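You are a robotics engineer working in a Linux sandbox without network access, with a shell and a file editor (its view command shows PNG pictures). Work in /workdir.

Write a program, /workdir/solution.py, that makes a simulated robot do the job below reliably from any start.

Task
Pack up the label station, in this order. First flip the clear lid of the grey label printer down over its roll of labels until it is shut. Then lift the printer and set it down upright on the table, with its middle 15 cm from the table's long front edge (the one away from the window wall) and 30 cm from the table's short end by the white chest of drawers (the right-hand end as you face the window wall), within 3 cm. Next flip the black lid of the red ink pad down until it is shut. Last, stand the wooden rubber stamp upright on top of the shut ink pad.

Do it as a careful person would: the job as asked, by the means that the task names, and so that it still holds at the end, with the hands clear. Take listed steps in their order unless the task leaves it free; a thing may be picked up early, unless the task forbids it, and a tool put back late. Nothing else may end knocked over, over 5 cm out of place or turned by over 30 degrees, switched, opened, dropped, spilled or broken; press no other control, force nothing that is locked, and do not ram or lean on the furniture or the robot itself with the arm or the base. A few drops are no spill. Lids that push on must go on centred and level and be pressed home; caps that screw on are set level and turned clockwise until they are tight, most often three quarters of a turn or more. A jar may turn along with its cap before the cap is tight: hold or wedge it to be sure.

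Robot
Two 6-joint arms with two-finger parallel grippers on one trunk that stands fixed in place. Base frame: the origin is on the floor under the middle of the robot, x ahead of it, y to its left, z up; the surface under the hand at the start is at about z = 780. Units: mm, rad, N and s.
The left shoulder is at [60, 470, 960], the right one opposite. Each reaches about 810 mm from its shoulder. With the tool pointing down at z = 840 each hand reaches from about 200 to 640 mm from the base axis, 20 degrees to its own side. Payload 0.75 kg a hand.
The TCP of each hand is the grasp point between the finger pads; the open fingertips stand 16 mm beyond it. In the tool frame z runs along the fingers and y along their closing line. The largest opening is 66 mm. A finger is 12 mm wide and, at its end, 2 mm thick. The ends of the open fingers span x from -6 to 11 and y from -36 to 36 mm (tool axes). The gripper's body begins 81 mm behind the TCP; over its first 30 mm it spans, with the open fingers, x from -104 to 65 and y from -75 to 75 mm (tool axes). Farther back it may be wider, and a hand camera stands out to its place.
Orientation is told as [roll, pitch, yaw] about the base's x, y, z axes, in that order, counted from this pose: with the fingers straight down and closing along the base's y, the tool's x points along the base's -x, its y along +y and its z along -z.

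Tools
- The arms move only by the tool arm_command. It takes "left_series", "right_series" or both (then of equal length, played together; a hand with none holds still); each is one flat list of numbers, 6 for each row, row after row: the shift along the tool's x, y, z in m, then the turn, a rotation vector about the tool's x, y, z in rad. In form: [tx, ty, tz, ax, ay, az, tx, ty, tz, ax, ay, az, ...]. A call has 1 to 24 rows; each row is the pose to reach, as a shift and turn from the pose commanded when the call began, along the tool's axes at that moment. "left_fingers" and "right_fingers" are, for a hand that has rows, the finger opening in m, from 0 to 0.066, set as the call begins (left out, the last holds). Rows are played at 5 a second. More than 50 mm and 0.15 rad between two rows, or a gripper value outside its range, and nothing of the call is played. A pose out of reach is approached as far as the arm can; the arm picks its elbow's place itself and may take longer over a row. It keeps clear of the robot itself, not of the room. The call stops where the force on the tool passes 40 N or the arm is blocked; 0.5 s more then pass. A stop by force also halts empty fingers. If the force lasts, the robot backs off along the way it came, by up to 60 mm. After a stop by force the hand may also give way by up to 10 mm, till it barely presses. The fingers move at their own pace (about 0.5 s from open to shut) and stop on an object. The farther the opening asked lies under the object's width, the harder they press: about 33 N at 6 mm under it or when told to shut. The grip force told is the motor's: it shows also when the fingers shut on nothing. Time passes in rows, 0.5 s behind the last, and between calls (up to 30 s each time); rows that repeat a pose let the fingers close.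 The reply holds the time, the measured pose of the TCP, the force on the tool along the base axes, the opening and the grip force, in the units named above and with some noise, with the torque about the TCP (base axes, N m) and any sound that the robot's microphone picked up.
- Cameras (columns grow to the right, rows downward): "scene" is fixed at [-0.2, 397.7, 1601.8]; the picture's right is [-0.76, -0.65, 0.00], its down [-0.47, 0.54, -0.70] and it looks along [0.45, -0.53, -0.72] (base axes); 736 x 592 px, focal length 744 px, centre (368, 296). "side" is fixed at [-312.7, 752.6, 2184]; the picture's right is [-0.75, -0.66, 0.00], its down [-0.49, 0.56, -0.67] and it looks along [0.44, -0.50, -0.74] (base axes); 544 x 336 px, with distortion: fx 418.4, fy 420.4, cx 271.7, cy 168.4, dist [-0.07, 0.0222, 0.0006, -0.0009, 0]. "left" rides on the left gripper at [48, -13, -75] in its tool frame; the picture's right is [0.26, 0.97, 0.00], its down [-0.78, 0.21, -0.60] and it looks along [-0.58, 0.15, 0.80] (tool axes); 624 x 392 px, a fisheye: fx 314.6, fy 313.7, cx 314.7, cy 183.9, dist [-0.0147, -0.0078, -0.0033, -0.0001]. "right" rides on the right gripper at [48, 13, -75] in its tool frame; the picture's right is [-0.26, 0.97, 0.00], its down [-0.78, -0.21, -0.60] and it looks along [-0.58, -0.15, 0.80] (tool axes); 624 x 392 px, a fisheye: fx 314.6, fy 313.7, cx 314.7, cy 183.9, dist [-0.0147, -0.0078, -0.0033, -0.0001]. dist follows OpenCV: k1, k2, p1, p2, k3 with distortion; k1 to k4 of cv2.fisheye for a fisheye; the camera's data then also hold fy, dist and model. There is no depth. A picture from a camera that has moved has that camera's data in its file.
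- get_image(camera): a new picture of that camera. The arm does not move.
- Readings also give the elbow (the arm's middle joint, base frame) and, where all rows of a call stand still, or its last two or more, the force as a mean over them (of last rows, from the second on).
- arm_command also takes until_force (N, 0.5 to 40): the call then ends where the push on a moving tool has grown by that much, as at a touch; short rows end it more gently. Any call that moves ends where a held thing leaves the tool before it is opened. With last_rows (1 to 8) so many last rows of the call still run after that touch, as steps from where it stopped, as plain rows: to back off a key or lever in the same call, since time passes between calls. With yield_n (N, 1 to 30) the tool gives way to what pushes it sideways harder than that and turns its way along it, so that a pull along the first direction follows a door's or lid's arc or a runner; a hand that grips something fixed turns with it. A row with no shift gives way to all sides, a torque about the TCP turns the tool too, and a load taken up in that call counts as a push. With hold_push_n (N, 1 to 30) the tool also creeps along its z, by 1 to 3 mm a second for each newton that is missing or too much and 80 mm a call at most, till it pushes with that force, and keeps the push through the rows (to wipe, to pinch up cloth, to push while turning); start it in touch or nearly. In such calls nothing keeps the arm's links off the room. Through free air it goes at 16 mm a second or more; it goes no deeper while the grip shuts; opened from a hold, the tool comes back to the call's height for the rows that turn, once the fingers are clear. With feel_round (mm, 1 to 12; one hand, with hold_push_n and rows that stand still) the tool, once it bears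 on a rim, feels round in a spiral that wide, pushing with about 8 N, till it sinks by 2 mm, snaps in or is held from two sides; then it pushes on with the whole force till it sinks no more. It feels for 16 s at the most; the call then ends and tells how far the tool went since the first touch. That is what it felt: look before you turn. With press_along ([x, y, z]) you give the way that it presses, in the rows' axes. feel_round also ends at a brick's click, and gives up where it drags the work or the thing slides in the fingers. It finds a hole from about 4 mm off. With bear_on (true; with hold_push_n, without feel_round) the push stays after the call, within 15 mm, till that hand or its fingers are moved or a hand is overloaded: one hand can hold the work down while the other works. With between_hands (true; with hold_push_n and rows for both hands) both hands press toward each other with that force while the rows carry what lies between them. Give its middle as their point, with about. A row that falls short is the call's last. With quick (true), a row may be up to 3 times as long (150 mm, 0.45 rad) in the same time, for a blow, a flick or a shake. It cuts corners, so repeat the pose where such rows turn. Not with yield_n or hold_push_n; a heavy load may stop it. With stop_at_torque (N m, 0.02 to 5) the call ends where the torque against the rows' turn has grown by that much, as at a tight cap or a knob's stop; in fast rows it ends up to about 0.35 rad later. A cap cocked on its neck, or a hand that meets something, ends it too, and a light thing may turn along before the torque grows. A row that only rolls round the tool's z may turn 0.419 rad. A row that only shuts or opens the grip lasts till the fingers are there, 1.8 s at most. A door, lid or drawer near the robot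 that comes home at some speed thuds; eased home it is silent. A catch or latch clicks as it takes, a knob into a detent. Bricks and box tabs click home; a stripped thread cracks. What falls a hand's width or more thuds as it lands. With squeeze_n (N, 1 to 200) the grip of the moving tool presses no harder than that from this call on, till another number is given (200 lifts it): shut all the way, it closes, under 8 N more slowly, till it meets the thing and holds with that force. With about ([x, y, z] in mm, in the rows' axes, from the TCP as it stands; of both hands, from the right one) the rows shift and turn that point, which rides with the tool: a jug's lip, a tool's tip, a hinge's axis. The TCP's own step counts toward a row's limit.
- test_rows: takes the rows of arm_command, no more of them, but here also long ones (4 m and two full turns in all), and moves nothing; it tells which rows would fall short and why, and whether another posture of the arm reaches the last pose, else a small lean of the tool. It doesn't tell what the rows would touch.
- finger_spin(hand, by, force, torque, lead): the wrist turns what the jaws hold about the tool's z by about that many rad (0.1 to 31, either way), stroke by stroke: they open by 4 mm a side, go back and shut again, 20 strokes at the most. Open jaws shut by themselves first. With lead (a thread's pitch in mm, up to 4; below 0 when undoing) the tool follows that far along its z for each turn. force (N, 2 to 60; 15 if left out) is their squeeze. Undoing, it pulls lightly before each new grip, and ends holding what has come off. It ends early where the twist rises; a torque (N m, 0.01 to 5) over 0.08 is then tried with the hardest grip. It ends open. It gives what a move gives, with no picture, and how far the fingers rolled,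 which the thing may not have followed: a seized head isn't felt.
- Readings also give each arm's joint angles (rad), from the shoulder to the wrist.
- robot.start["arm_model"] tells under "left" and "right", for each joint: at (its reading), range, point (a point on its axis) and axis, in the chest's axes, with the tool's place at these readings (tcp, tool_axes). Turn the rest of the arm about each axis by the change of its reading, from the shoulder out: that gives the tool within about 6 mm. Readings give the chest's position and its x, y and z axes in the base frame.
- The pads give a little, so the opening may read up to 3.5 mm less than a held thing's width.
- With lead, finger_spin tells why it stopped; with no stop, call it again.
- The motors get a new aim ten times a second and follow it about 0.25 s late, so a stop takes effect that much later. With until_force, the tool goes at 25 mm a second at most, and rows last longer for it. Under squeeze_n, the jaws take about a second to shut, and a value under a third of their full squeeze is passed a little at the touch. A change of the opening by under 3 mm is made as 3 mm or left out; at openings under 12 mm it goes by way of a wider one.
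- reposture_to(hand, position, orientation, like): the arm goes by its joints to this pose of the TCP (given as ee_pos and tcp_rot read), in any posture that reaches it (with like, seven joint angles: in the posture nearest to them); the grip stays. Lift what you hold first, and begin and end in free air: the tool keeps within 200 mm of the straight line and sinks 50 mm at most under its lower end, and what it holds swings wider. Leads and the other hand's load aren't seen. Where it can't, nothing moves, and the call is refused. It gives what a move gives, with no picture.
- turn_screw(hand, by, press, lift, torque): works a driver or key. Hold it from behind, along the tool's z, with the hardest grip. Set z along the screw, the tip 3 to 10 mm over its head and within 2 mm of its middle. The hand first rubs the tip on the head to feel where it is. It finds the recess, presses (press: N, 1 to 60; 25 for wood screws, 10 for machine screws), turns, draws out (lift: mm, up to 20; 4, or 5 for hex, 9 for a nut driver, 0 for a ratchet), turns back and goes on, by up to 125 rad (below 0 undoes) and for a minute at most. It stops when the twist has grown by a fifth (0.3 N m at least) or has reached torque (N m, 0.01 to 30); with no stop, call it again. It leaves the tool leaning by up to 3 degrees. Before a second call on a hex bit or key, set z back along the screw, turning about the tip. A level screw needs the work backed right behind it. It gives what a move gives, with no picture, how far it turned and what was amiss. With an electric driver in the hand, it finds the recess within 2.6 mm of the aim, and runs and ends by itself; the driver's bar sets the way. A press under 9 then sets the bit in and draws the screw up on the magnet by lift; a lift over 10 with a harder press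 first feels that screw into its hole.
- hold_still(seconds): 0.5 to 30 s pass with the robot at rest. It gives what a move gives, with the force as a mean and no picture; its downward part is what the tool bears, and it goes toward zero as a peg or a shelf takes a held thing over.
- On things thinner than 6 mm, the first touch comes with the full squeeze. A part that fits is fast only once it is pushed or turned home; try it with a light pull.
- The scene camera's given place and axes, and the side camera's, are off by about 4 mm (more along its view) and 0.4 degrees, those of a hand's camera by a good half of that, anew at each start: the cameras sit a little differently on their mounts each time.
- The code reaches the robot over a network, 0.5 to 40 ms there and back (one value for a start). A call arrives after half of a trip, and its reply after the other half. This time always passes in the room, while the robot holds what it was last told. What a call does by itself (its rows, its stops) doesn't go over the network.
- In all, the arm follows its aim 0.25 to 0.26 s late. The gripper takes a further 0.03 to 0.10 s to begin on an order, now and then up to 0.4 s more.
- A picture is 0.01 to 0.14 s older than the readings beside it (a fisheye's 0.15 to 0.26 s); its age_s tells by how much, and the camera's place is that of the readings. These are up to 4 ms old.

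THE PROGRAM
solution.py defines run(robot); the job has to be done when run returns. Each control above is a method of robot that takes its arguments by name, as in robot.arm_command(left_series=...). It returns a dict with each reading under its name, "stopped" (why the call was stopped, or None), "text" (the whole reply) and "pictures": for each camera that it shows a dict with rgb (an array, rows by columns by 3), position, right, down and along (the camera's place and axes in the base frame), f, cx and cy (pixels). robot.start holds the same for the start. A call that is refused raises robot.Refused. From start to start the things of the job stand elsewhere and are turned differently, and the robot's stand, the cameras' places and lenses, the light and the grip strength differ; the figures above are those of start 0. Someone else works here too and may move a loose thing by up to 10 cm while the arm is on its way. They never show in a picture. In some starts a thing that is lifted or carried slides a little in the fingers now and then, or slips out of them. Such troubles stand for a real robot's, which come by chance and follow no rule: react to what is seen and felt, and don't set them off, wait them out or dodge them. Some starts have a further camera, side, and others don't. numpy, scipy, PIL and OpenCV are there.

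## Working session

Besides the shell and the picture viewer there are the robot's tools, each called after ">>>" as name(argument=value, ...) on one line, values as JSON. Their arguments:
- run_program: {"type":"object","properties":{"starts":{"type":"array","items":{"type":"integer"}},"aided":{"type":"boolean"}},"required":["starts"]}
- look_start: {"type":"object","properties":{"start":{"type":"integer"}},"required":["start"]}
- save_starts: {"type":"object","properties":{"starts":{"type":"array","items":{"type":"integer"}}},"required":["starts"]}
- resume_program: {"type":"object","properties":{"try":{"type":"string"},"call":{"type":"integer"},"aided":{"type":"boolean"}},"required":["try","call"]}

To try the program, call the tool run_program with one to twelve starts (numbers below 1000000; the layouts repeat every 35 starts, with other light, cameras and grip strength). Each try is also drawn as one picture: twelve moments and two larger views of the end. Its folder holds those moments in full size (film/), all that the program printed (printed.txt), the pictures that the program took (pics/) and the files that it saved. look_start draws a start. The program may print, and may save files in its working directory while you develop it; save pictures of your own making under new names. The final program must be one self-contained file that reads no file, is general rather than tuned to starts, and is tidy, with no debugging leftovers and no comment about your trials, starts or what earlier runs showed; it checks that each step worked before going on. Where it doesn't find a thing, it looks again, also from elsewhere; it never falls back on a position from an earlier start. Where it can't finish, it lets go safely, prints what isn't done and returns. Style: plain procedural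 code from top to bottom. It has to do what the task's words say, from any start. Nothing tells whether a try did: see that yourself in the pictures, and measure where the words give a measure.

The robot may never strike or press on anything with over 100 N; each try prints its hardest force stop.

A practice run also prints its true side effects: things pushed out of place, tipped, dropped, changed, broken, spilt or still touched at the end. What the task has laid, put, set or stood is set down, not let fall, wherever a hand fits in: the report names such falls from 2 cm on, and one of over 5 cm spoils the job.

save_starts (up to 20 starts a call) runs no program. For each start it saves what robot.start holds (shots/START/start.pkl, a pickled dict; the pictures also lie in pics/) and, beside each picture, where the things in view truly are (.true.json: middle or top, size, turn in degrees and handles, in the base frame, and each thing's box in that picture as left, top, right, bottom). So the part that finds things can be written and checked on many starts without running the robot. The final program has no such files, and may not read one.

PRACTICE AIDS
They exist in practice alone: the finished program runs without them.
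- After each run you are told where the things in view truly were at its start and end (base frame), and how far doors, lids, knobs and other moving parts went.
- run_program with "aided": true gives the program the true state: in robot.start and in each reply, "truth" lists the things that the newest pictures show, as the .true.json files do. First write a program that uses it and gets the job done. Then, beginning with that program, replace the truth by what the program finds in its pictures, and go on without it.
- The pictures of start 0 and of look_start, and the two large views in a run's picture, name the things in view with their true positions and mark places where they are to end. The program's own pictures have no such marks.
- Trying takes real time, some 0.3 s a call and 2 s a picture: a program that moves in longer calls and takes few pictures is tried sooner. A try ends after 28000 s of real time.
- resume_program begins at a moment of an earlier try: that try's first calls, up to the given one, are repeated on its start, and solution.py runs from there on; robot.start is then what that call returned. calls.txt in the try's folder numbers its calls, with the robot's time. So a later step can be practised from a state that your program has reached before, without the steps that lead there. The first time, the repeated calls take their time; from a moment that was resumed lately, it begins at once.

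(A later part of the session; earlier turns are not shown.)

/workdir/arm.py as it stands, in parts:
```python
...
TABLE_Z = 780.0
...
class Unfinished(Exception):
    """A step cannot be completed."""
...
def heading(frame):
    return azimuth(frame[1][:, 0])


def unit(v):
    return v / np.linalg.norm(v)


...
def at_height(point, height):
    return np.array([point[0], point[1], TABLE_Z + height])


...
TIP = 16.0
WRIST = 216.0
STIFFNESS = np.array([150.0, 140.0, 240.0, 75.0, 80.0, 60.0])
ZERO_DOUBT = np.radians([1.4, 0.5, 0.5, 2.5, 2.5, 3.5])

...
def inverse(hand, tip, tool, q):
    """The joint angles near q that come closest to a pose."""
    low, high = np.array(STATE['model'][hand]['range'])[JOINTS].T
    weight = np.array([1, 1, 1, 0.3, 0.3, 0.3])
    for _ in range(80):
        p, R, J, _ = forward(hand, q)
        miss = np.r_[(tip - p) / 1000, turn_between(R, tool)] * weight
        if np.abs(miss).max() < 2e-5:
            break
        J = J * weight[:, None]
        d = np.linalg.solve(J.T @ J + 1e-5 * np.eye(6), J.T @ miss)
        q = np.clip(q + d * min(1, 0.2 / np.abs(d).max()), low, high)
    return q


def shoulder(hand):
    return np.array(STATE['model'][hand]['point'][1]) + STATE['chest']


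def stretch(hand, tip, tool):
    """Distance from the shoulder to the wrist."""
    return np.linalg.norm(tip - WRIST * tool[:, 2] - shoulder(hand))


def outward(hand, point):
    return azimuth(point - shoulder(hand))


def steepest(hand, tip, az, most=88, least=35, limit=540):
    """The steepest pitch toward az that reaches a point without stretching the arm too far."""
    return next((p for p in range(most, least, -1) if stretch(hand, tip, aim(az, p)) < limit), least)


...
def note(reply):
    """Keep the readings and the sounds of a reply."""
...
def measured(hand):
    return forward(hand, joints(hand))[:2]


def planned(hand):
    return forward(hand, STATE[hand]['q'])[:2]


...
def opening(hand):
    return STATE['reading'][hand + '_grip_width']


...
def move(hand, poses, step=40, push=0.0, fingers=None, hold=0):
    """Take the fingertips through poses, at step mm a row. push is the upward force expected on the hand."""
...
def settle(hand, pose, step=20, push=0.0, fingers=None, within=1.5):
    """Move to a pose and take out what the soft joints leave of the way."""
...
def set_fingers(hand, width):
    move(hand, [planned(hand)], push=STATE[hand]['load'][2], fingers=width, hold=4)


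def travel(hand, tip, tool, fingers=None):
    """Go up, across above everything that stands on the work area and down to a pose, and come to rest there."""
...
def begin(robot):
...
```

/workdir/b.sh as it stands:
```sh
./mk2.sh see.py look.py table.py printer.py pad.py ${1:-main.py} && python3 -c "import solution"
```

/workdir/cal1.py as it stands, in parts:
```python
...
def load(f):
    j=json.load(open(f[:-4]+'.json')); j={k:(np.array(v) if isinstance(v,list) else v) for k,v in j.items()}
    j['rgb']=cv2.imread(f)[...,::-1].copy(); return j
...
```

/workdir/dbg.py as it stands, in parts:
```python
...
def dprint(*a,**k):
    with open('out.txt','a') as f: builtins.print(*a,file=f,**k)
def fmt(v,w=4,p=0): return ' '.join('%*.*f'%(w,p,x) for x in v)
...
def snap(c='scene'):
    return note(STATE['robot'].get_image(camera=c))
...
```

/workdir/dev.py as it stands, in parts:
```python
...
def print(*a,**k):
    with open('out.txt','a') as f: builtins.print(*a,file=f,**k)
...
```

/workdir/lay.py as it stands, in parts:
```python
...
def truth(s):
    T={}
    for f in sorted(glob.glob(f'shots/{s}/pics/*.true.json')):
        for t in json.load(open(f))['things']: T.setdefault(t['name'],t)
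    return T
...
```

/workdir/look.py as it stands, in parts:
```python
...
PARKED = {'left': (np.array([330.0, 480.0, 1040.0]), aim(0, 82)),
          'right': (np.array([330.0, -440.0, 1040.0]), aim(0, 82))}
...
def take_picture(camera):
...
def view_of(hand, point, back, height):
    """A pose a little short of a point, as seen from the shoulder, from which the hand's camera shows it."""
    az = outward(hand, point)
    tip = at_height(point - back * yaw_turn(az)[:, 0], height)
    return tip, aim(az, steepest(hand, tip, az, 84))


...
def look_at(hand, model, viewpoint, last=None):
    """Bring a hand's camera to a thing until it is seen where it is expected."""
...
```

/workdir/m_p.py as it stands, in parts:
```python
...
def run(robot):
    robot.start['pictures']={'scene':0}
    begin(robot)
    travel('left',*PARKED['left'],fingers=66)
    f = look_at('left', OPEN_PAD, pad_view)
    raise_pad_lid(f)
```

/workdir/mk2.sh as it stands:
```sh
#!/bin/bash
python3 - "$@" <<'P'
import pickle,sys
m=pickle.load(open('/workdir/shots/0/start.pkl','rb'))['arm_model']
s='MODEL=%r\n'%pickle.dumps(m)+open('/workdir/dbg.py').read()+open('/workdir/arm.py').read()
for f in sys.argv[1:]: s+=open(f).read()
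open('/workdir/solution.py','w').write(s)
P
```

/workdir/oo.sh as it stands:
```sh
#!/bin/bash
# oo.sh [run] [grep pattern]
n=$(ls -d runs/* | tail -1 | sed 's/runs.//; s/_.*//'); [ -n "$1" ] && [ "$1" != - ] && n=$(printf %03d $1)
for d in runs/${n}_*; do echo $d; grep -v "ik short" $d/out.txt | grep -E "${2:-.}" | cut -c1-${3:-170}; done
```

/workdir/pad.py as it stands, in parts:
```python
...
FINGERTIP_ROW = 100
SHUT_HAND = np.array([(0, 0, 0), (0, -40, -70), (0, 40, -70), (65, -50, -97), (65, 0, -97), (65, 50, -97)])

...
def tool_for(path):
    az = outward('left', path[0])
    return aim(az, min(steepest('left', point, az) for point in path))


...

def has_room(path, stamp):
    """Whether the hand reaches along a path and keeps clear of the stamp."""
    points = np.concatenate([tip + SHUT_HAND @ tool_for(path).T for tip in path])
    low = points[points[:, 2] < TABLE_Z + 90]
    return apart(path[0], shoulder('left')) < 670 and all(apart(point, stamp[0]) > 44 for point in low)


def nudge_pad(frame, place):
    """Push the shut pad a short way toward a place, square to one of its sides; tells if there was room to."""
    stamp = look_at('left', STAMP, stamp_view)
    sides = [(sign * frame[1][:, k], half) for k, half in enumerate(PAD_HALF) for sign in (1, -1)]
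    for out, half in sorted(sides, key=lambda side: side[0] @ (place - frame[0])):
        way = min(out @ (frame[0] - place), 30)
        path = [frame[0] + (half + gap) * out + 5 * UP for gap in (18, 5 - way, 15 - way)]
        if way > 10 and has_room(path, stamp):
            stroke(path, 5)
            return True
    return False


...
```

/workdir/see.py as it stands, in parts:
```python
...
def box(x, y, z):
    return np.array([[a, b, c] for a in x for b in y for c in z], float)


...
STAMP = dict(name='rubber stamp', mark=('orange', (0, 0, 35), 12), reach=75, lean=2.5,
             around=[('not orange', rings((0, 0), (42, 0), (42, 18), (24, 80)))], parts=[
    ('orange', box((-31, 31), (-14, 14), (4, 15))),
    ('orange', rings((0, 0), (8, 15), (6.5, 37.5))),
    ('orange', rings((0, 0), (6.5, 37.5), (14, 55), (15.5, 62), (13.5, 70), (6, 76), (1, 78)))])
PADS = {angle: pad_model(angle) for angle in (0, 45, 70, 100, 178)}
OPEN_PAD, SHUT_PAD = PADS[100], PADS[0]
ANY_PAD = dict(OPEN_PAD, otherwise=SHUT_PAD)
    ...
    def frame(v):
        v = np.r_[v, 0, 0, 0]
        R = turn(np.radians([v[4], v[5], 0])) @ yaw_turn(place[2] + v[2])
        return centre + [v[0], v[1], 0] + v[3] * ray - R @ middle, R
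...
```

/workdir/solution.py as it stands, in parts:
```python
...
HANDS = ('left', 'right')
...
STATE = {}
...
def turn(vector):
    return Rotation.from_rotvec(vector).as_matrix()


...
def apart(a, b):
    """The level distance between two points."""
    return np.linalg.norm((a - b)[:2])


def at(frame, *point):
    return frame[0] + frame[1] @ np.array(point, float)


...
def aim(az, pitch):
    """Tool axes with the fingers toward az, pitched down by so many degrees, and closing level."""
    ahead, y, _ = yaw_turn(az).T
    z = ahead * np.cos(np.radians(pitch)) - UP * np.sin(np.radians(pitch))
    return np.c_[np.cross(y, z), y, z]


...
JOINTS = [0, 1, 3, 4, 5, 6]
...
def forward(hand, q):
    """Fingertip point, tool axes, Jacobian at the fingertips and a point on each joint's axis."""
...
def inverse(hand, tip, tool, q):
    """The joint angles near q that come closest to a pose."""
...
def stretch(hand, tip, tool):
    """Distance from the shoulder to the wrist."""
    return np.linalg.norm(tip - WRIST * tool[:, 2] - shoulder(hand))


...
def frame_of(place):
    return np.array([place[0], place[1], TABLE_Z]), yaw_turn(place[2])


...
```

View /workdir/runs/078_start5016/film.png

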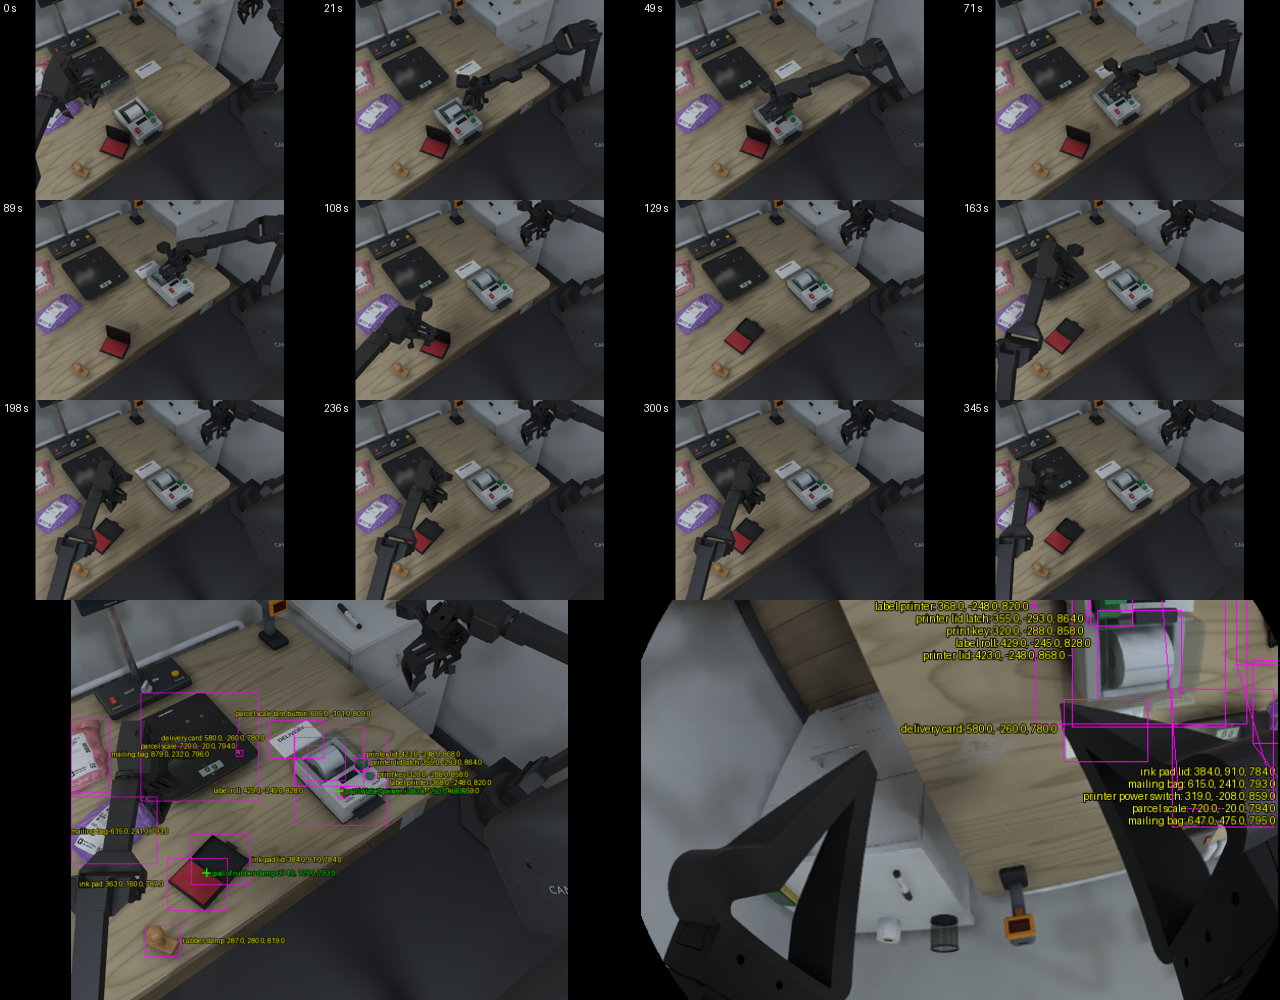

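```bash
cd /workdir && cat > e14.py <<'E'
import pickle, numpy as np, solution as S
from solution import *
st=pickle.load(open('shots/0/start.pkl','rb'))
STATE.update(model=st['arm_model'],chest=np.array(st['chest position'],float))
print(np.array(st['arm_model']['left']['range']))
q0=np.array(st['left_joint angles'])[JOINTS]
for e in np.arange(-0.6,1.0,0.1):
    q=q0.copy(); q[2]=e
    t,R,_,_=forward('left',q); print('%.1f %.1f'%(e,stretch('left',t,R)))
f=frame_of([369,170,-164]); tool=aim(-74,90)
q=q0
for z in (60,150,180,200,220,200,150,60):
    tip=at(f,0,135,z); q=inverse('left',tip,tool,q); print(z,'%.0f'%stretch('left',tip,tool),np.round(q*100),np.round(forward('left',q)[0]-tip))
E
python3 e14.py; grep -ho " d[0-9][0-9][0-9] " runs/077_*/out.txt runs/069_*/out.txt | sort | tail -5
```

```text
[[-3.1  3.1]
 [-1.8  1.2]
 [ 0.   0. ]
 [ 0.   3.1]
 [-3.1  3.1]
 [-1.8  2.2]
 [-3.1  3.1]]
-0.6 558.4
-0.5 569.4
-0.4 579.0
-0.3 587.2
-0.2 593.9
-0.1 599.2
-0.0 602.9
0.1 605.1
0.2 605.8
0.3 605.0
0.4 602.7
0.5 598.9
0.6 593.6
0.7 586.8
0.8 578.5
0.9 568.8
60 560 [ 89.  82.  98.  -0. 135. -40.] [-0.  0. -0.]
150 582 [ 89.  77.  76.  -0. 161. -40.] [-0.  0. -0.]
180 593 [ 89.  79.  62.  -0. 173. -40.] [-0.  0. -0.]
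200 600 [ 89.  84.  47.  -0. 184. -40.] [-0.  0. -0.]
220 608 [ 89. 103.   3.  -0. 209. -40.] [-3.  4. -6.]
200 600 [ 89. 113.   3.  -0. 215. -40.] [-10.  13. -42.]
150 582 [ 89. 122.   3.  -0. 220. -40.] [-19.  24. -36.]
60 560 [ 89. 122.   3.  -0. 220. -40.] [-19.  24.  54.]
 d550 
 d550 
 d566 
 d567 
 d574 
```

```bash
cd /workdir && python3 - <<'E'
s=open('arm.py').read()
s=s.replace('''WRIST = 216.0
''','''WRIST = 216.0
MOST_STRETCH = 595.0
''')
s=s.replace('''    """The joint angles near q that come closest to a pose."""
''','''    """The joint angles near q that come closest to a pose without straightening the elbow."""
    arm = shoulder_to_wrist(hand, tip, tool)
    tip = tip - unit(arm) * max(0, np.linalg.norm(arm) - MOST_STRETCH)
''')
s=s.replace('''def stretch(hand, tip, tool):
    """Distance from the shoulder to the wrist."""
    return np.linalg.norm(tip - WRIST * tool[:, 2] - shoulder(hand))
''','''def shoulder_to_wrist(hand, tip, tool):
    return tip - WRIST * tool[:, 2] - shoulder(hand)


def stretch(hand, tip, tool):
    return np.linalg.norm(shoulder_to_wrist(hand, tip, tool))
''')
open('arm.py','w').write(s)
s=open('m_p.py').read()
s=s.replace("    begin(robot)\n","    begin(robot); STATE['clear height']=150\n")
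open('m_p.py','w').write(s)
E
./b.sh m_p.py; python3 e14.py | tail -8
```

```text
60 560 [ 89.  82.  98.  -0. 135. -40.] [-0.  0. -0.]
150 582 [ 89.  77.  76.  -0. 161. -40.] [-0.  0. -0.]
180 593 [ 89.  79.  62.  -0. 173. -40.] [-0.  0. -0.]
200 600 [ 89.  78.  57.  -0. 178. -40.] [-3.  4. -2.]
220 608 [ 89.  75.  58.  -0. 181. -40.] [-8.  9. -6.]
200 600 [ 89.  78.  57.  -0. 178. -40.] [-3.  4. -2.]
150 582 [ 89.  77.  76.  -0. 161. -40.] [-0.  0. -0.]
60 560 [ 89.  82.  98.  -0. 135. -40.] [-0.  0. -0.]
```

>>> resume_program(try="077_start5016", call=74, aided=true)

```text
start 5016: the program ran to its end; ended at 170 s after 31 calls; force stops 0; side effects: ink pad was pushed out of place; picture: runs/079_start5016/film.png
truly, at the start (base frame, mm): printer lid middle [464.0, -26.0, 890.0], turned to 105.0 degrees (shut 0.0, open 105.0); label printer middle [316.0, -26.0, 820.0], turned -90.0 degrees; sorting table top [656.0, 257.0, 780.0], turned -90.0 degrees; ink pad lid middle [320.0, 79.0, 822.0], turned to 100.3 degrees (shut 0.0, open 178.0); rubber stamp middle [287.0, 280.0, 819.0], turned 30.0 degrees; ink pad middle [295.0, 120.0, 787.0], turned -148.0 degrees; printer power switch middle [267.0, 14.0, 859.0], turned to -12.0 degrees (shut -12.0, open 12.0); printer lid latch middle [303.0, -71.0, 864.0], slid to -0.0 (shut 0.0, open 6.0); label roll middle [360.0, -26.0, 828.0], turned 0.0 degrees; print key middle [268.0, -66.0, 858.0], slid to -0.0 (shut 0.0, open 3.0); mailing bag middle [615.0, 241.0, 793.0], turned -164.0 degrees
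truly, at the end (base frame, mm): printer lid middle [423.0, -248.0, 868.0], turned to 0.3 degrees (shut 0.0, open 105.0); label printer middle [368.0, -248.0, 820.0], turned -90.0 degrees; sorting table top [656.0, 257.0, 780.0], turned -90.0 degrees; ink pad lid middle [375.0, 119.0, 784.0], turned to 178.0 degrees (shut 0.0, open 178.0); rubber stamp middle [287.0, 280.0, 819.0], turned 30.0 degrees; ink pad middle [354.0, 188.0, 787.0], turned -162.0 degrees; printer lid latch middle [355.0, -293.0, 864.0], slid to -0.0 (shut 0.0, open 6.0); print key middle [320.0, -288.0, 858.0], slid to -0.0 (shut 0.0, open 3.0); mailing bag middle [615.0, 241.0, 793.0], turned -164.0 degrees; printer power switch middle [319.0, -208.0, 859.0], turned to -12.0 degrees (shut -12.0, open 12.0); label roll middle [429.0, -245.0, 828.0], turned -180.0 degrees; parcel scale tare button middle [605.0, -101.0, 809.0], slid to -0.0 (shut 0.0, open 2.0); parcel scale middle [720.0, -20.0, 794.0], turned -90.0 degrees; delivery card middle [580.0, -260.0, 780.0], turned -90.0 degrees
truly, parts that move: printer lid turns from 0 (shut) to 105 (open) degrees: 105 at the start, 0.3 to 105 on the way, 0.3 at the end; ink pad lid turns from 0 (shut) to 178 (open) degrees: 100.3 at the start, 100.3 to 178 on the way, 178 at the end; printer power switch turns from -12 (shut) to 12 (open) degrees: -12 at the start, -12 to -12 on the way, -12 at the end; printer lid latch slides from 0 (shut) to 6 (open) mm: -0 at the start, -0 to -0 on the way, -0 at the end; print key slides from 0 (shut) to 3 (open) mm: -0 at the start, -0 to -0 on the way, -0 at the end; parcel scale tare button slides from 0 (shut) to 2 (open) mm: -0 at the start, -0 to -0 on the way, -0 at the end
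```

```bash
cd /workdir && ./oo.sh
```

```text
runs/079_start5016
  t128 scene pad     q0.77 at  371  151  780 yaw -163 lean 0.0 lid 100/178 | true  363  160 yaw -163 tilt 0
  mount left -3.7  2.6  8.4 0.31
  t132 left  pad     q0.84 at  368  148  776 yaw -162 lean 5.3 lid 178/178 | true  363  160 yaw -163 tilt 0 zero  0.0  0.0  0.0  0.0  0.0  0.0
    ->  371  170 -163
  mount left -4.1  2.8  8.2 0.30
  t134 left  pad     q0.85 at  371  169  777 yaw -163 lean 1.3 lid 178/178 | true  363  160 yaw -163 tilt 0 zero -0.1 -0.3 -0.2 -2.9  2.1 -0.2
    ->  372  173 -163
rel -23.683244272985178 pitch 90 533.1024670046551
down tip   -1  135    6 F -14  18   3 w 0.0 g 23.9 pad   12   10    7 (-163.0, 0) lid 178.0
touch tip   -0  135    6 F -12  16  13 w 0.0 g 23.0 pad   12   10    7 (-163.0, 0) lid 178.0
in tip    1  123    6 F  16 -22   1 w 0.0 g 23.9 pad   13    1    7 (-163.0, 0) lid 178.0
a 112 5 tip    2  115    6 F  15 -21  -3 w 0.0 g 23.5 pad   12   -7    7 (-163.0, 0) lid 178.0
a 104 15 tip    1  105   12 F  16 -20  -5 w 0.0 g 23.1 pad   13  -16    7 (-163.0, 0) lid 178.0
a 92 30 tip    2   92   28 F  14 -19  -5 w 0.0 g 23.2 pad   13  -20    7 (-162.0, 0) lid 178.0
a 75 48 tip    2   74   45 F  14 -18  -5 w 0.0 g 24.0 pad   13  -20    7 (-162.0, 0) lid 178.0
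a 55 62 tip    1   54   58 F  15 -16  -3 w 0.0 g 23.6 pad   13  -20    7 (-162.0, 0) lid 178.0
a 30 66 tip    1   30   62 F  14 -16  -5 w 0.0 g 23.9 pad   13  -20    7 (-162.0, 0) lid 178.0
up tip    0   30  121 F  -1   0 -10 w 0.0 g 23.5 pad   13  -20    7 (-162.0, 0) lid 178.0
```

```bash
cd /workdir && cat > m_h.py <<'E'
def show(tag,frame):
    T={t['name']:t for t in snap('left').get('truth',[])}
    if 'ink pad' not in T or 'ink pad lid' not in T: T.update({t['name']:t for t in snap('scene').get('truth',[])})
    p,l=T.get('ink pad'),T.get('ink pad lid')
    r=STATE['reading']
    dprint(tag,'tip',fmt(frame[1].T@(measured('left')[0]-frame[0])),'F',fmt(r['left_ft_force'],3),'w',opening('left'),'g',r['left_gripper_force'],'pad',p and fmt(frame[1].T@(np.array(p['centre'])-frame[0])),p and (p['yaw'],p['tilt']),'lid',l and l['now'])
def run(robot):
    robot.start['pictures']={'scene':0}
    begin(robot); STATE['clear height']=150
    travel('left',*view_of('left', np.array([400, 330, TABLE_Z]), 55, 150),fingers=66); take_picture('left')
    travel('left',*PARKED['left'],fingers=66); take_picture('left')
    experiment()
E
cat > m_p.py <<'E'
def limit_squeeze(newtons):
    note(STATE['robot'].arm_command(left_series=[0.0] * 6, squeeze_n=newtons))
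def raise_pad_lid(frame):
    tab = at(frame, 0, 113, 0)
    az = heading(frame) + 90 * np.sign(frame[1][:, 1] @ (tab - shoulder('left')))
    tool = aim(az, steepest('left', tab, az, 90, 55, 550))
    pose = lambda y, z: (at(frame, 0, y, z) + tool @ [-2.5, 0, 0], tool)
    dprint('rel',(az-outward('left',tab)+180)%360-180,'pitch',steepest('left', tab, az, 90, 55, 550),stretch('left',tab,tool))
    travel('left', *pose(126, 60), fingers=50)
    settle('left', pose(126, 5), 10, within=2); show('down',frame)
    move('left', [pose(114, 5)], 3); show('in',frame)
    move('left', [pose(114, -3)], 2, hold=1); show('touch',frame)
    set_fingers('left', 0); show('shut',frame)
    arc = lambda a: pose(39 + 75 * np.cos(np.radians(a)), 5 + 75 * np.sin(np.radians(a)))
    move('left', [arc(2)], 3); show('lift',frame)
    limit_squeeze(1); show('light',frame)
    for a in range(10,91,20):
        move('left', [arc(a-10),arc(a)], 5); show('a%d'%a,frame)
    for z in (100,120,140,160):
        move('left', [pose(39,z)], 5); show('z%d'%z,frame)
    limit_squeeze(200); show('firm',frame)
    for z in (140,120,100,80):
        move('left', [pose(39+(160-z)*.4,z)], 5); show('z%d'%z,frame)
    set_fingers('left', 50);  show('open',frame)
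    move('left', [(at_height(planned('left')[0], 125), tool)], 12); show('up',frame)
def experiment():
    raise_pad_lid(look_at('left', OPEN_PAD, pad_view))
E
cat > bx.sh <<'E'
./mk2.sh see.py look.py table.py printer.py pad.py m_h.py ${1:-m_p.py} && python3 -c "import solution"
E
chmod +x bx.sh; ./bx.sh
```

```text
(no output)
```

>>> resume_program(try="077_start5016", call=74, aided=true)

```text
start 5016: the program ran to its end; ended at 189 s after 58 calls; force stops 0; side effects: ink pad was pushed out of place; picture: runs/080_start5016/film.png
truly, at the start (base frame, mm): printer lid middle [464.0, -26.0, 890.0], turned to 105.0 degrees (shut 0.0, open 105.0); label printer middle [316.0, -26.0, 820.0], turned -90.0 degrees; sorting table top [656.0, 257.0, 780.0], turned -90.0 degrees; ink pad lid middle [320.0, 79.0, 822.0], turned to 100.3 degrees (shut 0.0, open 178.0); rubber stamp middle [287.0, 280.0, 819.0], turned 30.0 degrees; ink pad middle [295.0, 120.0, 787.0], turned -148.0 degrees; printer power switch middle [267.0, 14.0, 859.0], turned to -12.0 degrees (shut -12.0, open 12.0); printer lid latch middle [303.0, -71.0, 864.0], slid to -0.0 (shut 0.0, open 6.0); label roll middle [360.0, -26.0, 828.0], turned 0.0 degrees; print key middle [268.0, -66.0, 858.0], slid to -0.0 (shut 0.0, open 3.0); mailing bag middle [615.0, 241.0, 793.0], turned -164.0 degrees
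truly, at the end (base frame, mm): printer lid middle [423.0, -248.0, 868.0], turned to 0.3 degrees (shut 0.0, open 105.0); label printer middle [368.0, -248.0, 820.0], turned -90.0 degrees; sorting table top [656.0, 257.0, 780.0], turned -90.0 degrees; ink pad lid middle [380.0, 129.0, 784.0], turned to 178.0 degrees (shut 0.0, open 178.0); rubber stamp middle [287.0, 280.0, 819.0], turned 30.0 degrees; ink pad middle [356.0, 198.0, 787.0], turned -161.0 degrees; printer lid latch middle [355.0, -293.0, 864.0], slid to -0.0 (shut 0.0, open 6.0); print key middle [320.0, -288.0, 858.0], slid to -0.0 (shut 0.0, open 3.0); printer power switch middle [319.0, -208.0, 859.0], turned to -12.0 degrees (shut -12.0, open 12.0); mailing bag middle [615.0, 241.0, 793.0], turned -164.0 degrees; label roll middle [429.0, -245.0, 828.0], turned -180.0 degrees; parcel scale tare button middle [605.0, -101.0, 809.0], slid to -0.0 (shut 0.0, open 2.0); parcel scale middle [720.0, -20.0, 794.0], turned -90.0 degrees; delivery card middle [580.0, -260.0, 780.0], turned -90.0 degrees
truly, parts that move: printer lid turns from 0 (shut) to 105 (open) degrees: 105 at the start, 0.3 to 105 on the way, 0.3 at the end; ink pad lid turns from 0 (shut) to 178 (open) degrees: 100.3 at the start, 100.3 to 178 on the way, 178 at the end; printer power switch turns from -12 (shut) to 12 (open) degrees: -12 at the start, -12 to -12 on the way, -12 at the end; printer lid latch slides from 0 (shut) to 6 (open) mm: -0 at the start, -0 to -0 on the way, -0 at the end; print key slides from 0 (shut) to 3 (open) mm: -0 at the start, -0 to -0 on the way, -0 at the end; parcel scale tare button slides from 0 (shut) to 2 (open) mm: -0 at the start, -0 to -0 on the way, -0 at the end
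```

```bash
cd /workdir && ./oo.sh
```

```text
runs/080_start5016
  mount left -2.3  0.2  0.7 0.50
  mount left -2.2  0.1  0.7 0.50
  t130 scene pad     q0.77 at  370  152  780 yaw -163 lean 0.0 lid 100/178 | true  363  160 yaw -163 tilt 0
  mount left -4.1  2.7  7.4 0.30
  t134 left  pad     q0.85 at  365  148  783 yaw -162 lean 5.1 lid 178/178 | true  363  160 yaw -163 tilt 0 zero  0.0  0.0  0.0  0.0  0.0  0.0
    ->  364  171 -163
  mount left -2.1  0.1  2.4 0.35
  t136 left  pad     q0.86 at  363  171  781 yaw -164 lean 2.2 lid 178/178 | true  363  160 yaw -163 tilt 0 zero -0.1  0.0  0.0 -2.6  2.5 -0.1
    ->  368  175 -164
rel -23.762890170590737 pitch 90 528.6799553372545
down tip    1  128    4 F  -6   7   3 w 50.1 g 0.1 pad    9   13    7 (-163.0, 0) lid 178.0
in tip    2  116    3 F  16 -21  -4 w 50.1 g 0.0 pad    9    7    7 (-163.0, 0) lid 178.0
touch tip    0  116    2 F   2  -2  12 w 49.4 g 0.1 pad    8    6    7 (-163.0, 1) lid 178.0
shut tip   -2  116    1 F   5  -5  12 w 30.9 g 32.9 pad    8    5    7 (-161.0, 0) lid 178.0
lift tip   -1  115    3 F  -1   1 -10 w 30.9 g 32.6 pad   10    4    9 (-161.0, 1) lid 178.0
light tip   -2  116    8 F  -4   4  -8 w 31.7 g 3.4 pad    8    6    7 (-161.0, 0) lid 172.8
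a10 tip   -1  115   17 F  15 -16  -6 w 31.9 g 3.2 pad    7    6    7 (-162.0, 0) lid 165.9
a30 tip    1  106   39 F  14 -18  -7 w 31.7 g 2.9 pad    7    1   12 (-163.0, 8) lid 164.2
a50 tip   -0   90   59 F  14 -18  -6 w 31.7 g 2.3 pad    6  -11   20 (-164.0, 22) lid 176.3
a70 tip    0   67   73 F  15 -17  -3 w 31.9 g 3.3 pad    5  -29   23 (-164.0, 29) lid 178.0
a90 tip    1   40   76 F  13 -16  -2 w 31.7 g 2.4 pad    5  -54   24 (-164.0, 31) lid 177.7
z100 tip    0   41   95 F  -2   1 -10 w 31.7 g 3.0 pad    4  -44   28 (-164.0, 41) lid 178.0
  >> ['stopped in row 4 (left hand): the held thing left the tool; the commanded pose is now the measured one']
z120 tip   -1   41  117 F   5  -5   3 w 17.8 g 0.0 pad    5  -25    7 (-161.0, 0) lid 178.0
z140 tip   -1   43  148 F   2  -2  -8 w 0.0 g 0.1 pad    5  -25    7 (-161.0, 0) lid 178.0
z160 tip    0   43  167 F   0   0  -8 w 0.0 g 0.1 pad    5  -25    7 (-161.0, 0) lid 178.0
firm tip    0   43  167 F   1  -1  -9 w 0.0 g 0.0 pad    5  -25    7 (-161.0, 0) lid 178.0
z140 tip    0   50  150 F   0   1   4 w 0.0 g 0.1 pad    5  -25    7 (-161.0, 0) lid 178.0
z120 tip    0   58  128 F -11  12   0 w 0.0 g 0.1 pad    5  -25    7 (-161.0, 0) lid 178.0
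z100 tip   -1   68  111 F -12  14  -0 w 0.0 g 0.1 pad    5  -25    7 (-161.0, 0) lid 178.0
z80 tip   -1   76   92 F -12  14   0 w 0.0 g 0.0 pad    5  -25    7 (-161.0, 0) lid 178.0
open tip   -1   78   91 F -11  13   0 w 50.4 g 0.1 pad    5  -25    7 (-161.0, 0) lid 178.0
up tip    1   76  132 F  -1  -1  -9 w 50.4 g 0.1 pad    5  -25    7 (-161.0, 0) lid 178.0
```

```bash
cd /workdir && cat > m_p.py <<'E'
def limit_squeeze(newtons):
    note(STATE['robot'].arm_command(left_series=[0.0] * 6, squeeze_n=newtons))
def raise_pad_lid(frame):
    tab = at(frame, 0, 113, 0)
    az = heading(frame) + 90 * np.sign(frame[1][:, 1] @ (tab - shoulder('left')))
    tool = aim(az, steepest('left', tab, az, 90, 55, 550))
    pose = lambda y, z: (at(frame, 0, y, z) + tool @ [-2.5, 0, 0], tool)
    dprint('rel',(az-outward('left',tab)+180)%360-180,'pitch',steepest('left', tab, az, 90, 55, 550),stretch('left',tab,tool))
    travel('left', *pose(128, 60), fingers=50)
    settle('left', pose(128, 5), 10, within=2); show('down',frame)
    move('left', [pose(114, 5)], 3); show('in',frame)
    back = frame[1][:,1] @ (measured('left')[0] - pose(0,0)[0]) + 4.5
    settle('left', pose(back, 5), 2, within=0.8); show('back',frame)
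    move('left', [pose(back, -2)], 2, hold=1); show('touch',frame)
    set_fingers('left', 0); show('shut',frame)
    arc = lambda a: pose(back - 78 + 78 * np.cos(np.radians(a)), 2 + 78 * np.sin(np.radians(a)))
    move('left', [arc(2)], 3); show('lift',frame)
    limit_squeeze(1); show('light',frame)
    for a in range(10,91,20):
        move('left', [arc(a-10),arc(a)], 5); show('a%d'%a,frame)
    set_fingers('left', 50);  limit_squeeze(200); show('open',frame)
    move('left', [(at_height(planned('left')[0], 125), tool)], 12); show('up',frame)
def experiment():
    raise_pad_lid(look_at('left', OPEN_PAD, pad_view))
E
./bx.sh
```

```text
(no output)
```

>>> resume_program(try="077_start5016", call=74, aided=true)

```text
start 5016: the program ran to its end; ended at 180 s after 47 calls; force stops 0; side effects: ink pad was pushed out of place; picture: runs/081_start5016/film.png
truly, at the start (base frame, mm): printer lid middle [464.0, -26.0, 890.0], turned to 105.0 degrees (shut 0.0, open 105.0); label printer middle [316.0, -26.0, 820.0], turned -90.0 degrees; sorting table top [656.0, 257.0, 780.0], turned -90.0 degrees; ink pad lid middle [320.0, 79.0, 822.0], turned to 100.3 degrees (shut 0.0, open 178.0); rubber stamp middle [287.0, 280.0, 819.0], turned 30.0 degrees; ink pad middle [295.0, 120.0, 787.0], turned -148.0 degrees; printer power switch middle [267.0, 14.0, 859.0], turned to -12.0 degrees (shut -12.0, open 12.0); printer lid latch middle [303.0, -71.0, 864.0], slid to -0.0 (shut 0.0, open 6.0); label roll middle [360.0, -26.0, 828.0], turned 0.0 degrees; print key middle [268.0, -66.0, 858.0], slid to -0.0 (shut 0.0, open 3.0); mailing bag middle [615.0, 241.0, 793.0], turned -164.0 degrees
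truly, at the end (base frame, mm): printer lid middle [423.0, -248.0, 868.0], turned to 0.3 degrees (shut 0.0, open 105.0); label printer middle [368.0, -248.0, 820.0], turned -90.0 degrees; sorting table top [656.0, 257.0, 780.0], turned -90.0 degrees; ink pad lid middle [370.0, 156.0, 784.0], turned to 178.0 degrees (shut 0.0, open 178.0); rubber stamp middle [287.0, 280.0, 819.0], turned 30.0 degrees; ink pad middle [349.0, 225.0, 787.0], turned -163.0 degrees; printer lid latch middle [355.0, -293.0, 864.0], slid to -0.0 (shut 0.0, open 6.0); print key middle [320.0, -288.0, 858.0], slid to -0.0 (shut 0.0, open 3.0); mailing bag middle [615.0, 241.0, 793.0], turned -164.0 degrees; printer power switch middle [319.0, -208.0, 859.0], turned to -12.0 degrees (shut -12.0, open 12.0); label roll middle [429.0, -245.0, 828.0], turned -180.0 degrees; parcel scale tare button middle [605.0, -101.0, 809.0], slid to -0.0 (shut 0.0, open 2.0); parcel scale middle [720.0, -20.0, 794.0], turned -90.0 degrees; delivery card middle [580.0, -260.0, 780.0], turned -90.0 degrees
truly, parts that move: printer lid turns from 0 (shut) to 105 (open) degrees: 105 at the start, 0.3 to 105 on the way, 0.3 at the end; ink pad lid turns from 0 (shut) to 178 (open) degrees: 100.3 at the start, 100.3 to 178 on the way, 178 at the end; printer power switch turns from -12 (shut) to 12 (open) degrees: -12 at the start, -12 to -12 on the way, -12 at the end; printer lid latch slides from 0 (shut) to 6 (open) mm: -0 at the start, -0 to -0 on the way, -0 at the end; print key slides from 0 (shut) to 3 (open) mm: -0 at the start, -0 to -0 on the way, -0 at the end; parcel scale tare button slides from 0 (shut) to 2 (open) mm: -0 at the start, -0 to -0 on the way, -0 at the end
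```

```bash
cd /workdir && ./oo.sh | tail -18
```

```text
  mount left -2.3 -0.2  3.1 0.35
  t136 left  pad     q0.86 at  367  169  781 yaw -163 lean 1.9 lid 178/178 | true  363  160 yaw -163 tilt 0 zero -0.1  0.1  0.1 -2.6  1.5  0.1
    ->  370  174 -163
rel -23.649203367912946 pitch 90 531.0932803161056
down tip    1  129    4 F -15  20   1 w 50.1 g 0.0 pad   11   11    7 (-163.0, 0) lid 178.0
in tip    1  117    5 F  17 -21  -5 w 50.1 g 0.0 pad   10    7    7 (-164.0, 0) lid 178.0
back tip    0  122    4 F   6  -7   3 w 50.1 g 0.0 pad   10    6    7 (-164.0, 0) lid 178.0
touch tip    1  120   -1 F   9 -11  11 w 49.7 g 0.1 pad   10    6    7 (-164.0, 0) lid 178.0
shut tip   -2  120   -1 F  -9  12   5 w 30.9 g 33.3 pad    9    5    7 (-161.0, 0) lid 178.0
lift tip   -1  120    3 F  -1   3  -8 w 30.9 g 33.0 pad   10    6   12 (-161.0, 1) lid 178.0
light tip   -1  122    4 F   3  -2  -8 w 31.9 g 3.4 pad   10    7    7 (-161.0, 0) lid 174.4
a10 tip   -0  119   12 F   8  -9  -8 w 31.7 g 3.7 pad   11    6    7 (-161.0, 0) lid 168.9
a30 tip    2  109   36 F  15 -19  -7 w 31.7 g 3.4 pad   10    4    7 (-162.0, 1) lid 151.2
a50 tip    2   92   58 F  16 -19  -3 w 31.6 g 2.7 pad    8   -6   12 (-164.0, 8) lid 149.1
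a70 tip    2   69   70 F  16 -18  -2 w 31.6 g 2.8 pad    7  -26   17 (-163.0, 17) lid 155.3
a90 tip    1   41   75 F  14 -17  -4 w 31.6 g 2.6 pad    5  -52   19 (-163.0, 20) lid 157.3
open tip    1   41   76 F   5  -6  -6 w 49.7 g 0.1 pad    6  -55    7 (-163.0, 0) lid 178.0
up tip    1   41  121 F  -0   0  -9 w 49.7 g 0.1 pad    6  -55    7 (-163.0, 0) lid 178.0
```

```bash
cd /workdir && cat lay.py; cat > e15.py <<'E'
import pickle, numpy as np
from solution import *
from lay import truth
st=pickle.load(open('shots/0/start.pkl','rb'))
STATE.update(model=st['arm_model'],chest=np.array(st['chest position'],float))
rng=np.random.default_rng(0)
rows=[]
for L in range(35):
    T=truth(L)
    if 'ink pad' not in T: continue
    p=T['ink pad']; s=T.get('rubber stamp')
    o=[]
    for k in range(20):
        d=rng.uniform(0,2*np.pi); c=np.array(p['centre'][:2])+(k>0)*rng.uniform(50,100)*np.array([np.cos(d),np.sin(d)])
        f=frame_of([c[0],c[1],p['yaw']+(k>0)*rng.uniform(-20,20)])
        best={}
        for h in HANDS:
            def tool(lean): return f[1]@turn([np.radians(lean),0,0])@aim(90,90)   # lean>0: wrist over the pad
            A=[l for l in range(-30,31,5) if stretch(h,at(f,0,118,0),tool(l))<575]
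            B=[l for l in range(-30,66,5) if stretch(h,at(f,0,55,80),tool(l))<575]
            best[h]=max(B)-min(A) if A and B else -99
        rows.append([best['left'],best['right']])
        if k==0: print(L,p['centre'][:2],p['yaw'],'r %.0f rel %.0f'%(apart(f[0],shoulder('left')),(heading(f)+90-outward('left',f[0])+180)%360-180),best,'stamp',s and np.round(f[1].T@(np.array(s['centre'])-f[0]))[:2])
r=np.array(rows)
for t in (0,20,30,40,50,60,70,80): print(t,(r[:,0]>=t).mean(),(r.max(1)>=t).mean())
E
python3 e15.py
```

```text
import json,glob,numpy as np
def truth(s):
    T={}
    for f in sorted(glob.glob(f'shots/{s}/pics/*.true.json')):
        for t in json.load(open(f))['things']: T.setdefault(t['name'],t)
    return T
if __name__=='__main__':
  for s in range(35):
    T=truth(s); tb=T['sorting table']['top']; g=np.array([tb[0]-276,tb[1]-508])
    p=np.array(T['label printer']['centre'][:2]); pad=T['ink pad']; st=T.get('rubber stamp',{})
    c=p+[14,65]
    print('%2d pr %4d %4d goal %d %d move %3d D0 %d Dg %d | pad rel contact %4d %4d yaw %4d abs %d %d| stamp %s %s'%(s,*p,*g,np.linalg.norm(g-p),np.hypot(*(c-[60,470])),np.hypot(*(g+[14,65]-[60,470])),*(np.array(pad['centre'][:2])-c),pad['yaw'],*pad['centre'][:2],st.get('centre',[0,0])[:2],st.get('yaw')))
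0 [389.0, 82.0] -139.0 r 509 rel 1 {'left': 50, 'right': -99} stamp [-199.  -72.]
1 [383.0, 117.0] 31.0 r 478 rel 169 {'left': 70, 'right': -99} stamp [143. -31.]
2 [323.0, 187.0] -56.0 r 386 rel 81 {'left': 95, 'right': -99} stamp [-204.   76.]
3 [353.0, 162.0] -36.0 r 425 rel 100 {'left': 95, 'right': -99} stamp [-83. 240.]
4 [414.0, 41.0] 93.0 r 556 rel -127 {'left': 45, 'right': 15} stamp [ 188. -115.]
5 [276.0, 185.0] 28.0 r 358 rel 171 {'left': 95, 'right': -99} stamp [63. 97.]
6 [497.0, 79.0] 149.0 r 586 rel -79 {'left': -99, 'right': 5} stamp [  69. -167.]
7 [381.0, 13.0] 65.0 r 558 rel -150 {'left': 45, 'right': -99} stamp [300. 178.]
8 [438.0, 209.0] -128.0 r 459 rel -3 {'left': 60, 'right': -99} stamp [  46. -117.]
9 [483.0, 61.0] 8.0 r 588 rel 142 {'left': 35, 'right': -99} stamp [ 24. 294.]
10 [384.0, 167.0] -158.0 r 444 rel -25 {'left': 70, 'right': -99} stamp [ -32. -199.]
11 [295.0, 120.0] -148.0 r 421 rel -2 {'left': 70, 'right': 5} stamp [ -78. -140.]
12 [389.0, 192.0] 63.0 r 431 rel -167 {'left': 95, 'right': -99} stamp [161. -60.]
13 [407.0, 66.0] -150.0 r 532 rel -11 {'left': 40, 'right': -99} stamp [ -19. -281.]
14 [429.0, 97.0] -120.0 r 525 rel 15 {'left': 45, 'right': -99} stamp [-143. -167.]
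15 [338.0, 152.0] 22.0 r 422 rel 161 {'left': 95, 'right': -99} stamp [ 94. 203.]
16 [457.0, 159.0] -121.0 r 504 rel 7 {'left': 50, 'right': -99} stamp [ -84. -122.]
17 [392.0, 90.0] -38.0 r 505 rel 101 {'left': 95, 'right': -99} stamp [-164.  223.]
18 [379.0, 84.0] -89.0 r 501 rel 51 {'left': 60, 'right': -99} stamp [-266.  169.]
19 [436.0, 93.0] -100.0 r 532 rel 35 {'left': 45, 'right': -99} stamp [-290.  -73.]
20 [477.0, 187.0] 101.0 r 504 rel -135 {'left': 70, 'right': -99} stamp [146. -15.]
21 [374.0, 40.0] -7.0 r 532 rel 137 {'left': 55, 'right': -99} stamp [-40. 316.]
22 [369.0, 70.0] 37.0 r 505 rel 179 {'left': 60, 'right': -99} stamp [ 59. 161.]
23 [440.0, 59.0] -67.0 r 560 rel 70 {'left': 40, 'right': -99} stamp [-158.   89.]
24 [446.0, 94.0] 118.0 r 539 rel -108 {'left': 70, 'right': 5} stamp [126. -77.]
25 [381.0, 68.0] 166.0 r 514 rel -53 {'left': 55, 'right': 25} stamp [138. -94.]
26 [368.0, 109.0] 175.0 r 474 rel -45 {'left': 65, 'right': 15} stamp [-118. -148.]
27 [450.0, 169.0] 13.0 r 493 rel 141 {'left': 75, 'right': -99} stamp [-122.   96.]
28 [505.0, 118.0] 98.0 r 567 rel -134 {'left': 40, 'right': -99} stamp [328. 102.]
29 [460.0, 164.0] 164.0 r 504 rel -69 {'left': 70, 'right': -99} stamp [ 171. -121.]
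30 [375.0, 179.0] 62.0 r 429 rel -165 {'left': 95, 'right': -99} stamp [117. 144.]
31 [358.0, 106.0] 171.0 r 470 rel -48 {'left': 70, 'right': 20} stamp [  52. -162.]
32 [442.0, 118.0] 12.0 r 519 rel 145 {'left': 60, 'right': -99} stamp [-31. 124.]
33 [361.0, 132.0] 97.0 r 453 rel -125 {'left': 95, 'right': -99} stamp [161. -11.]
34 [363.0, 124.0] -149.0 r 460 rel -10 {'left': 60, 'right': -99} stamp [ -28. -136.]
0 0.8857142857142857 0.9185714285714286
20 0.8657142857142858 0.8857142857142857
30 0.8457142857142858 0.8585714285714285
40 0.7814285714285715 0.7971428571428572
50 0.6728571428571428 0.6885714285714286
60 0.5728571428571428 0.5842857142857143
70 0.4471428571428571 0.46
80 0.33714285714285713 0.3442857142857143
```

```bash
cd /workdir && mkdir -p old/c2 && cp arm.py see.py look.py table.py printer.py pad.py main.py old/c2/ && python3 - <<'E'
s=open('pad.py').read()
old=s[s.index('def has_room'):s.index('def nudge_pad')]
new='''def has_room(pose, stamp):
    """Whether the arm reaches a pose and the hand keeps clear of the stamp there."""
    points = pose[0] + HAND_OUTLINE @ pose[1].T
    low = points[points[:, 2] < TABLE_Z + 90]
    return stretch('left', *pose) < 575 and all(apart(point, stamp[0]) > 44 for point in low)


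def limit_squeeze(newtons):
    note(STATE['robot'].arm_command(left_series=[0.0] * 6, squeeze_n=newtons))


def lid_pose(frame, y, z, lean):
    """The fingers close along the hinge of the pad's lid, with the wrist leaning over the pad by so many degrees."""
    side = np.sign(frame[1][:, 1] @ (frame[0] - shoulder('left')))
    tool = frame[1] @ aim(90 * side, 90 - lean * side)
    return at(frame, 0, y, z) + tool @ [-3.6, 0, 0], tool


def pinch_flat_lid(frame, lean):
    """Slide the fingers up to the lid's rim, draw back a little and pinch the outer end of its tab, which can then
    pivot between them. Returns the fingertips' place in the pad's frame."""
    travel('left', *lid_pose(frame, 132, 60, lean), fingers=58)
    settle('left', lid_pose(frame, 132, 8, lean), 10, within=2)
    move('left', [lid_pose(frame, 132, -4, lean), lid_pose(frame, 112, -4, lean)], 3, hold=1)
    show('in',frame)  # DEV
    _, y, z = frame[1].T @ (measured('left')[0] - lid_pose(frame, 0, 0, lean)[0])
    y += 4.5 - abs(lean) / 8
    settle('left', lid_pose(frame, y, z + 2, lean), 2, within=1)
    move('left', [lid_pose(frame, y, z - 2, lean)], 2, hold=1)
    set_fingers('left', 0)
    show('shut',frame)  # DEV
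    return y, z


def raise_pad_lid(frame, home):
    """Draw the pad home by the tab of its lid, which lies flat, and stand the lid up.
    The hand turns with the lid as far as there is room; for the rest the tab pivots in a light grip."""
    stamp = look_at('left', STAMP, stamp_view)
    leans = lambda f, y, z: [lean for lean in range(-30, 50, 5) if has_room(lid_pose(f, y, z, lean), stamp)]
    firsts, lasts = leans(frame, 132, 0), leans(home, 40, 80)
    if not (firsts and lasts):
        raise Unfinished("the ink pad's lid lies flat where the hand cannot raise it")
    first = min(firsts, key=lambda lean: abs(lean - min(0, max(lasts) - 60)))
    swing = max(lasts) - first
    dprint('leans', firsts, lasts, first, swing)  # DEV
    y, z = pinch_flat_lid(frame, first)
    arc = lambda angle, lean: lid_pose(home, 37 + 79 * np.cos(np.radians(angle)), z + 79 * np.sin(np.radians(angle)), lean)
    if 28 < opening('left') < 34:
        move('left', [lid_pose(frame, y, z + 2, first), arc(2, first)], 6)
        show('home',home)  # DEV
        limit_squeeze(1)
        move('left', [arc(angle, first) for angle in np.linspace(5, 95 - swing, 8)], 5)
        show('pivot',home)  # DEV
        move('left', [arc(95 - swing + k, first + k) for k in np.linspace(0, swing, 16)], 5, hold=1)
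        show('swing',home)  # DEV
    set_fingers('left', 58)
    limit_squeeze(200)
    show('open',home)  # DEV
    move('left', [(at_height(planned('left')[0], 125), planned('left')[1])], 12)
    show('up',home)  # DEV


'''
s=s.replace(old,new)
s=s.replace("if way > 10 and has_room(path, stamp):","if way > 10 and all(has_room((tip, tool_for(path)), stamp) for tip in path):")
s=s.replace("SHUT_HAND = np.array([(0, 0, 0), (0, -40, -70), (0, 40, -70), (65, -50, -97), (65, 0, -97), (65, 50, -97)])",
"HAND_OUTLINE = np.r_[box((0,), (-20, 20), (0,)), box((0,), (-45, 45), (-70,)), box((-104, 0, 65), (-50, 0, 50), (-97,))]")
open('pad.py','w').write(s)
E
cat > m_p.py <<'E'
def experiment():
    f=look_at('left', OPEN_PAD, pad_view)
    t=truth('ink pad'); 
    home=frame_of(np.r_[f[0][:2]+np.array(HOME[:2])-t['centre'][:2],HOME[2]]) if HOME else f
    for k in range(2):
        raise_pad_lid(f,home)
        f=look_at('left', ANY_PAD, pad_view, home)
        if STATE['last seen'] is not PADS[178]: break
HOME=(295,120,-148)
E
./bx.sh
```

```text
(no output)
```

>>> resume_program(try="077_start5016", call=74, aided=true)

```text
start 5016: the program ran to its end; ended at 246 s after 74 calls; force stops 0; side effects: none; picture: runs/082_start5016/film.png
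truly, at the start (base frame, mm): printer lid middle [464.0, -26.0, 890.0], turned to 105.0 degrees (shut 0.0, open 105.0); label printer middle [316.0, -26.0, 820.0], turned -90.0 degrees; sorting table top [656.0, 257.0, 780.0], turned -90.0 degrees; ink pad lid middle [320.0, 79.0, 822.0], turned to 100.3 degrees (shut 0.0, open 178.0); rubber stamp middle [287.0, 280.0, 819.0], turned 30.0 degrees; ink pad middle [295.0, 120.0, 787.0], turned -148.0 degrees; printer power switch middle [267.0, 14.0, 859.0], turned to -12.0 degrees (shut -12.0, open 12.0); printer lid latch middle [303.0, -71.0, 864.0], slid to -0.0 (shut 0.0, open 6.0); label roll middle [360.0, -26.0, 828.0], turned 0.0 degrees; print key middle [268.0, -66.0, 858.0], slid to -0.0 (shut 0.0, open 3.0); mailing bag middle [615.0, 241.0, 793.0], turned -164.0 degrees
truly, at the end (base frame, mm): printer lid middle [423.0, -248.0, 868.0], turned to 0.3 degrees (shut 0.0, open 105.0); label printer middle [368.0, -248.0, 820.0], turned -90.0 degrees; sorting table top [656.0, 257.0, 780.0], turned -90.0 degrees; ink pad lid middle [335.0, 107.0, 784.0], turned to 178.0 degrees (shut 0.0, open 178.0); rubber stamp middle [287.0, 280.0, 819.0], turned 30.0 degrees; ink pad middle [283.0, 157.0, 787.0], turned -134.0 degrees; printer lid latch middle [355.0, -293.0, 864.0], slid to -0.0 (shut 0.0, open 6.0); print key middle [320.0, -288.0, 858.0], slid to -0.0 (shut 0.0, open 3.0); printer power switch middle [319.0, -208.0, 859.0], turned to -12.0 degrees (shut -12.0, open 12.0); label roll middle [429.0, -245.0, 828.0], turned -180.0 degrees; mailing bag middle [615.0, 241.0, 793.0], turned -164.0 degrees; delivery card middle [580.0, -260.0, 780.0], turned -90.0 degrees
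truly, parts that move: printer lid turns from 0 (shut) to 105 (open) degrees: 105 at the start, 0.3 to 105 on the way, 0.3 at the end; ink pad lid turns from 0 (shut) to 178 (open) degrees: 100.3 at the start, 98.4 to 178 on the way, 178 at the end; printer power switch turns from -12 (shut) to 12 (open) degrees: -12 at the start, -12 to -12 on the way, -12 at the end; printer lid latch slides from 0 (shut) to 6 (open) mm: -0 at the start, -0 to -0 on the way, -0 at the end; print key slides from 0 (shut) to 3 (open) mm: -0 at the start, -0 to -0 on the way, -0 at the end; parcel scale tare button slides from 0 (shut) to 2 (open) mm: -0 at the start, -0 to -0 on the way, -0 at the end
```

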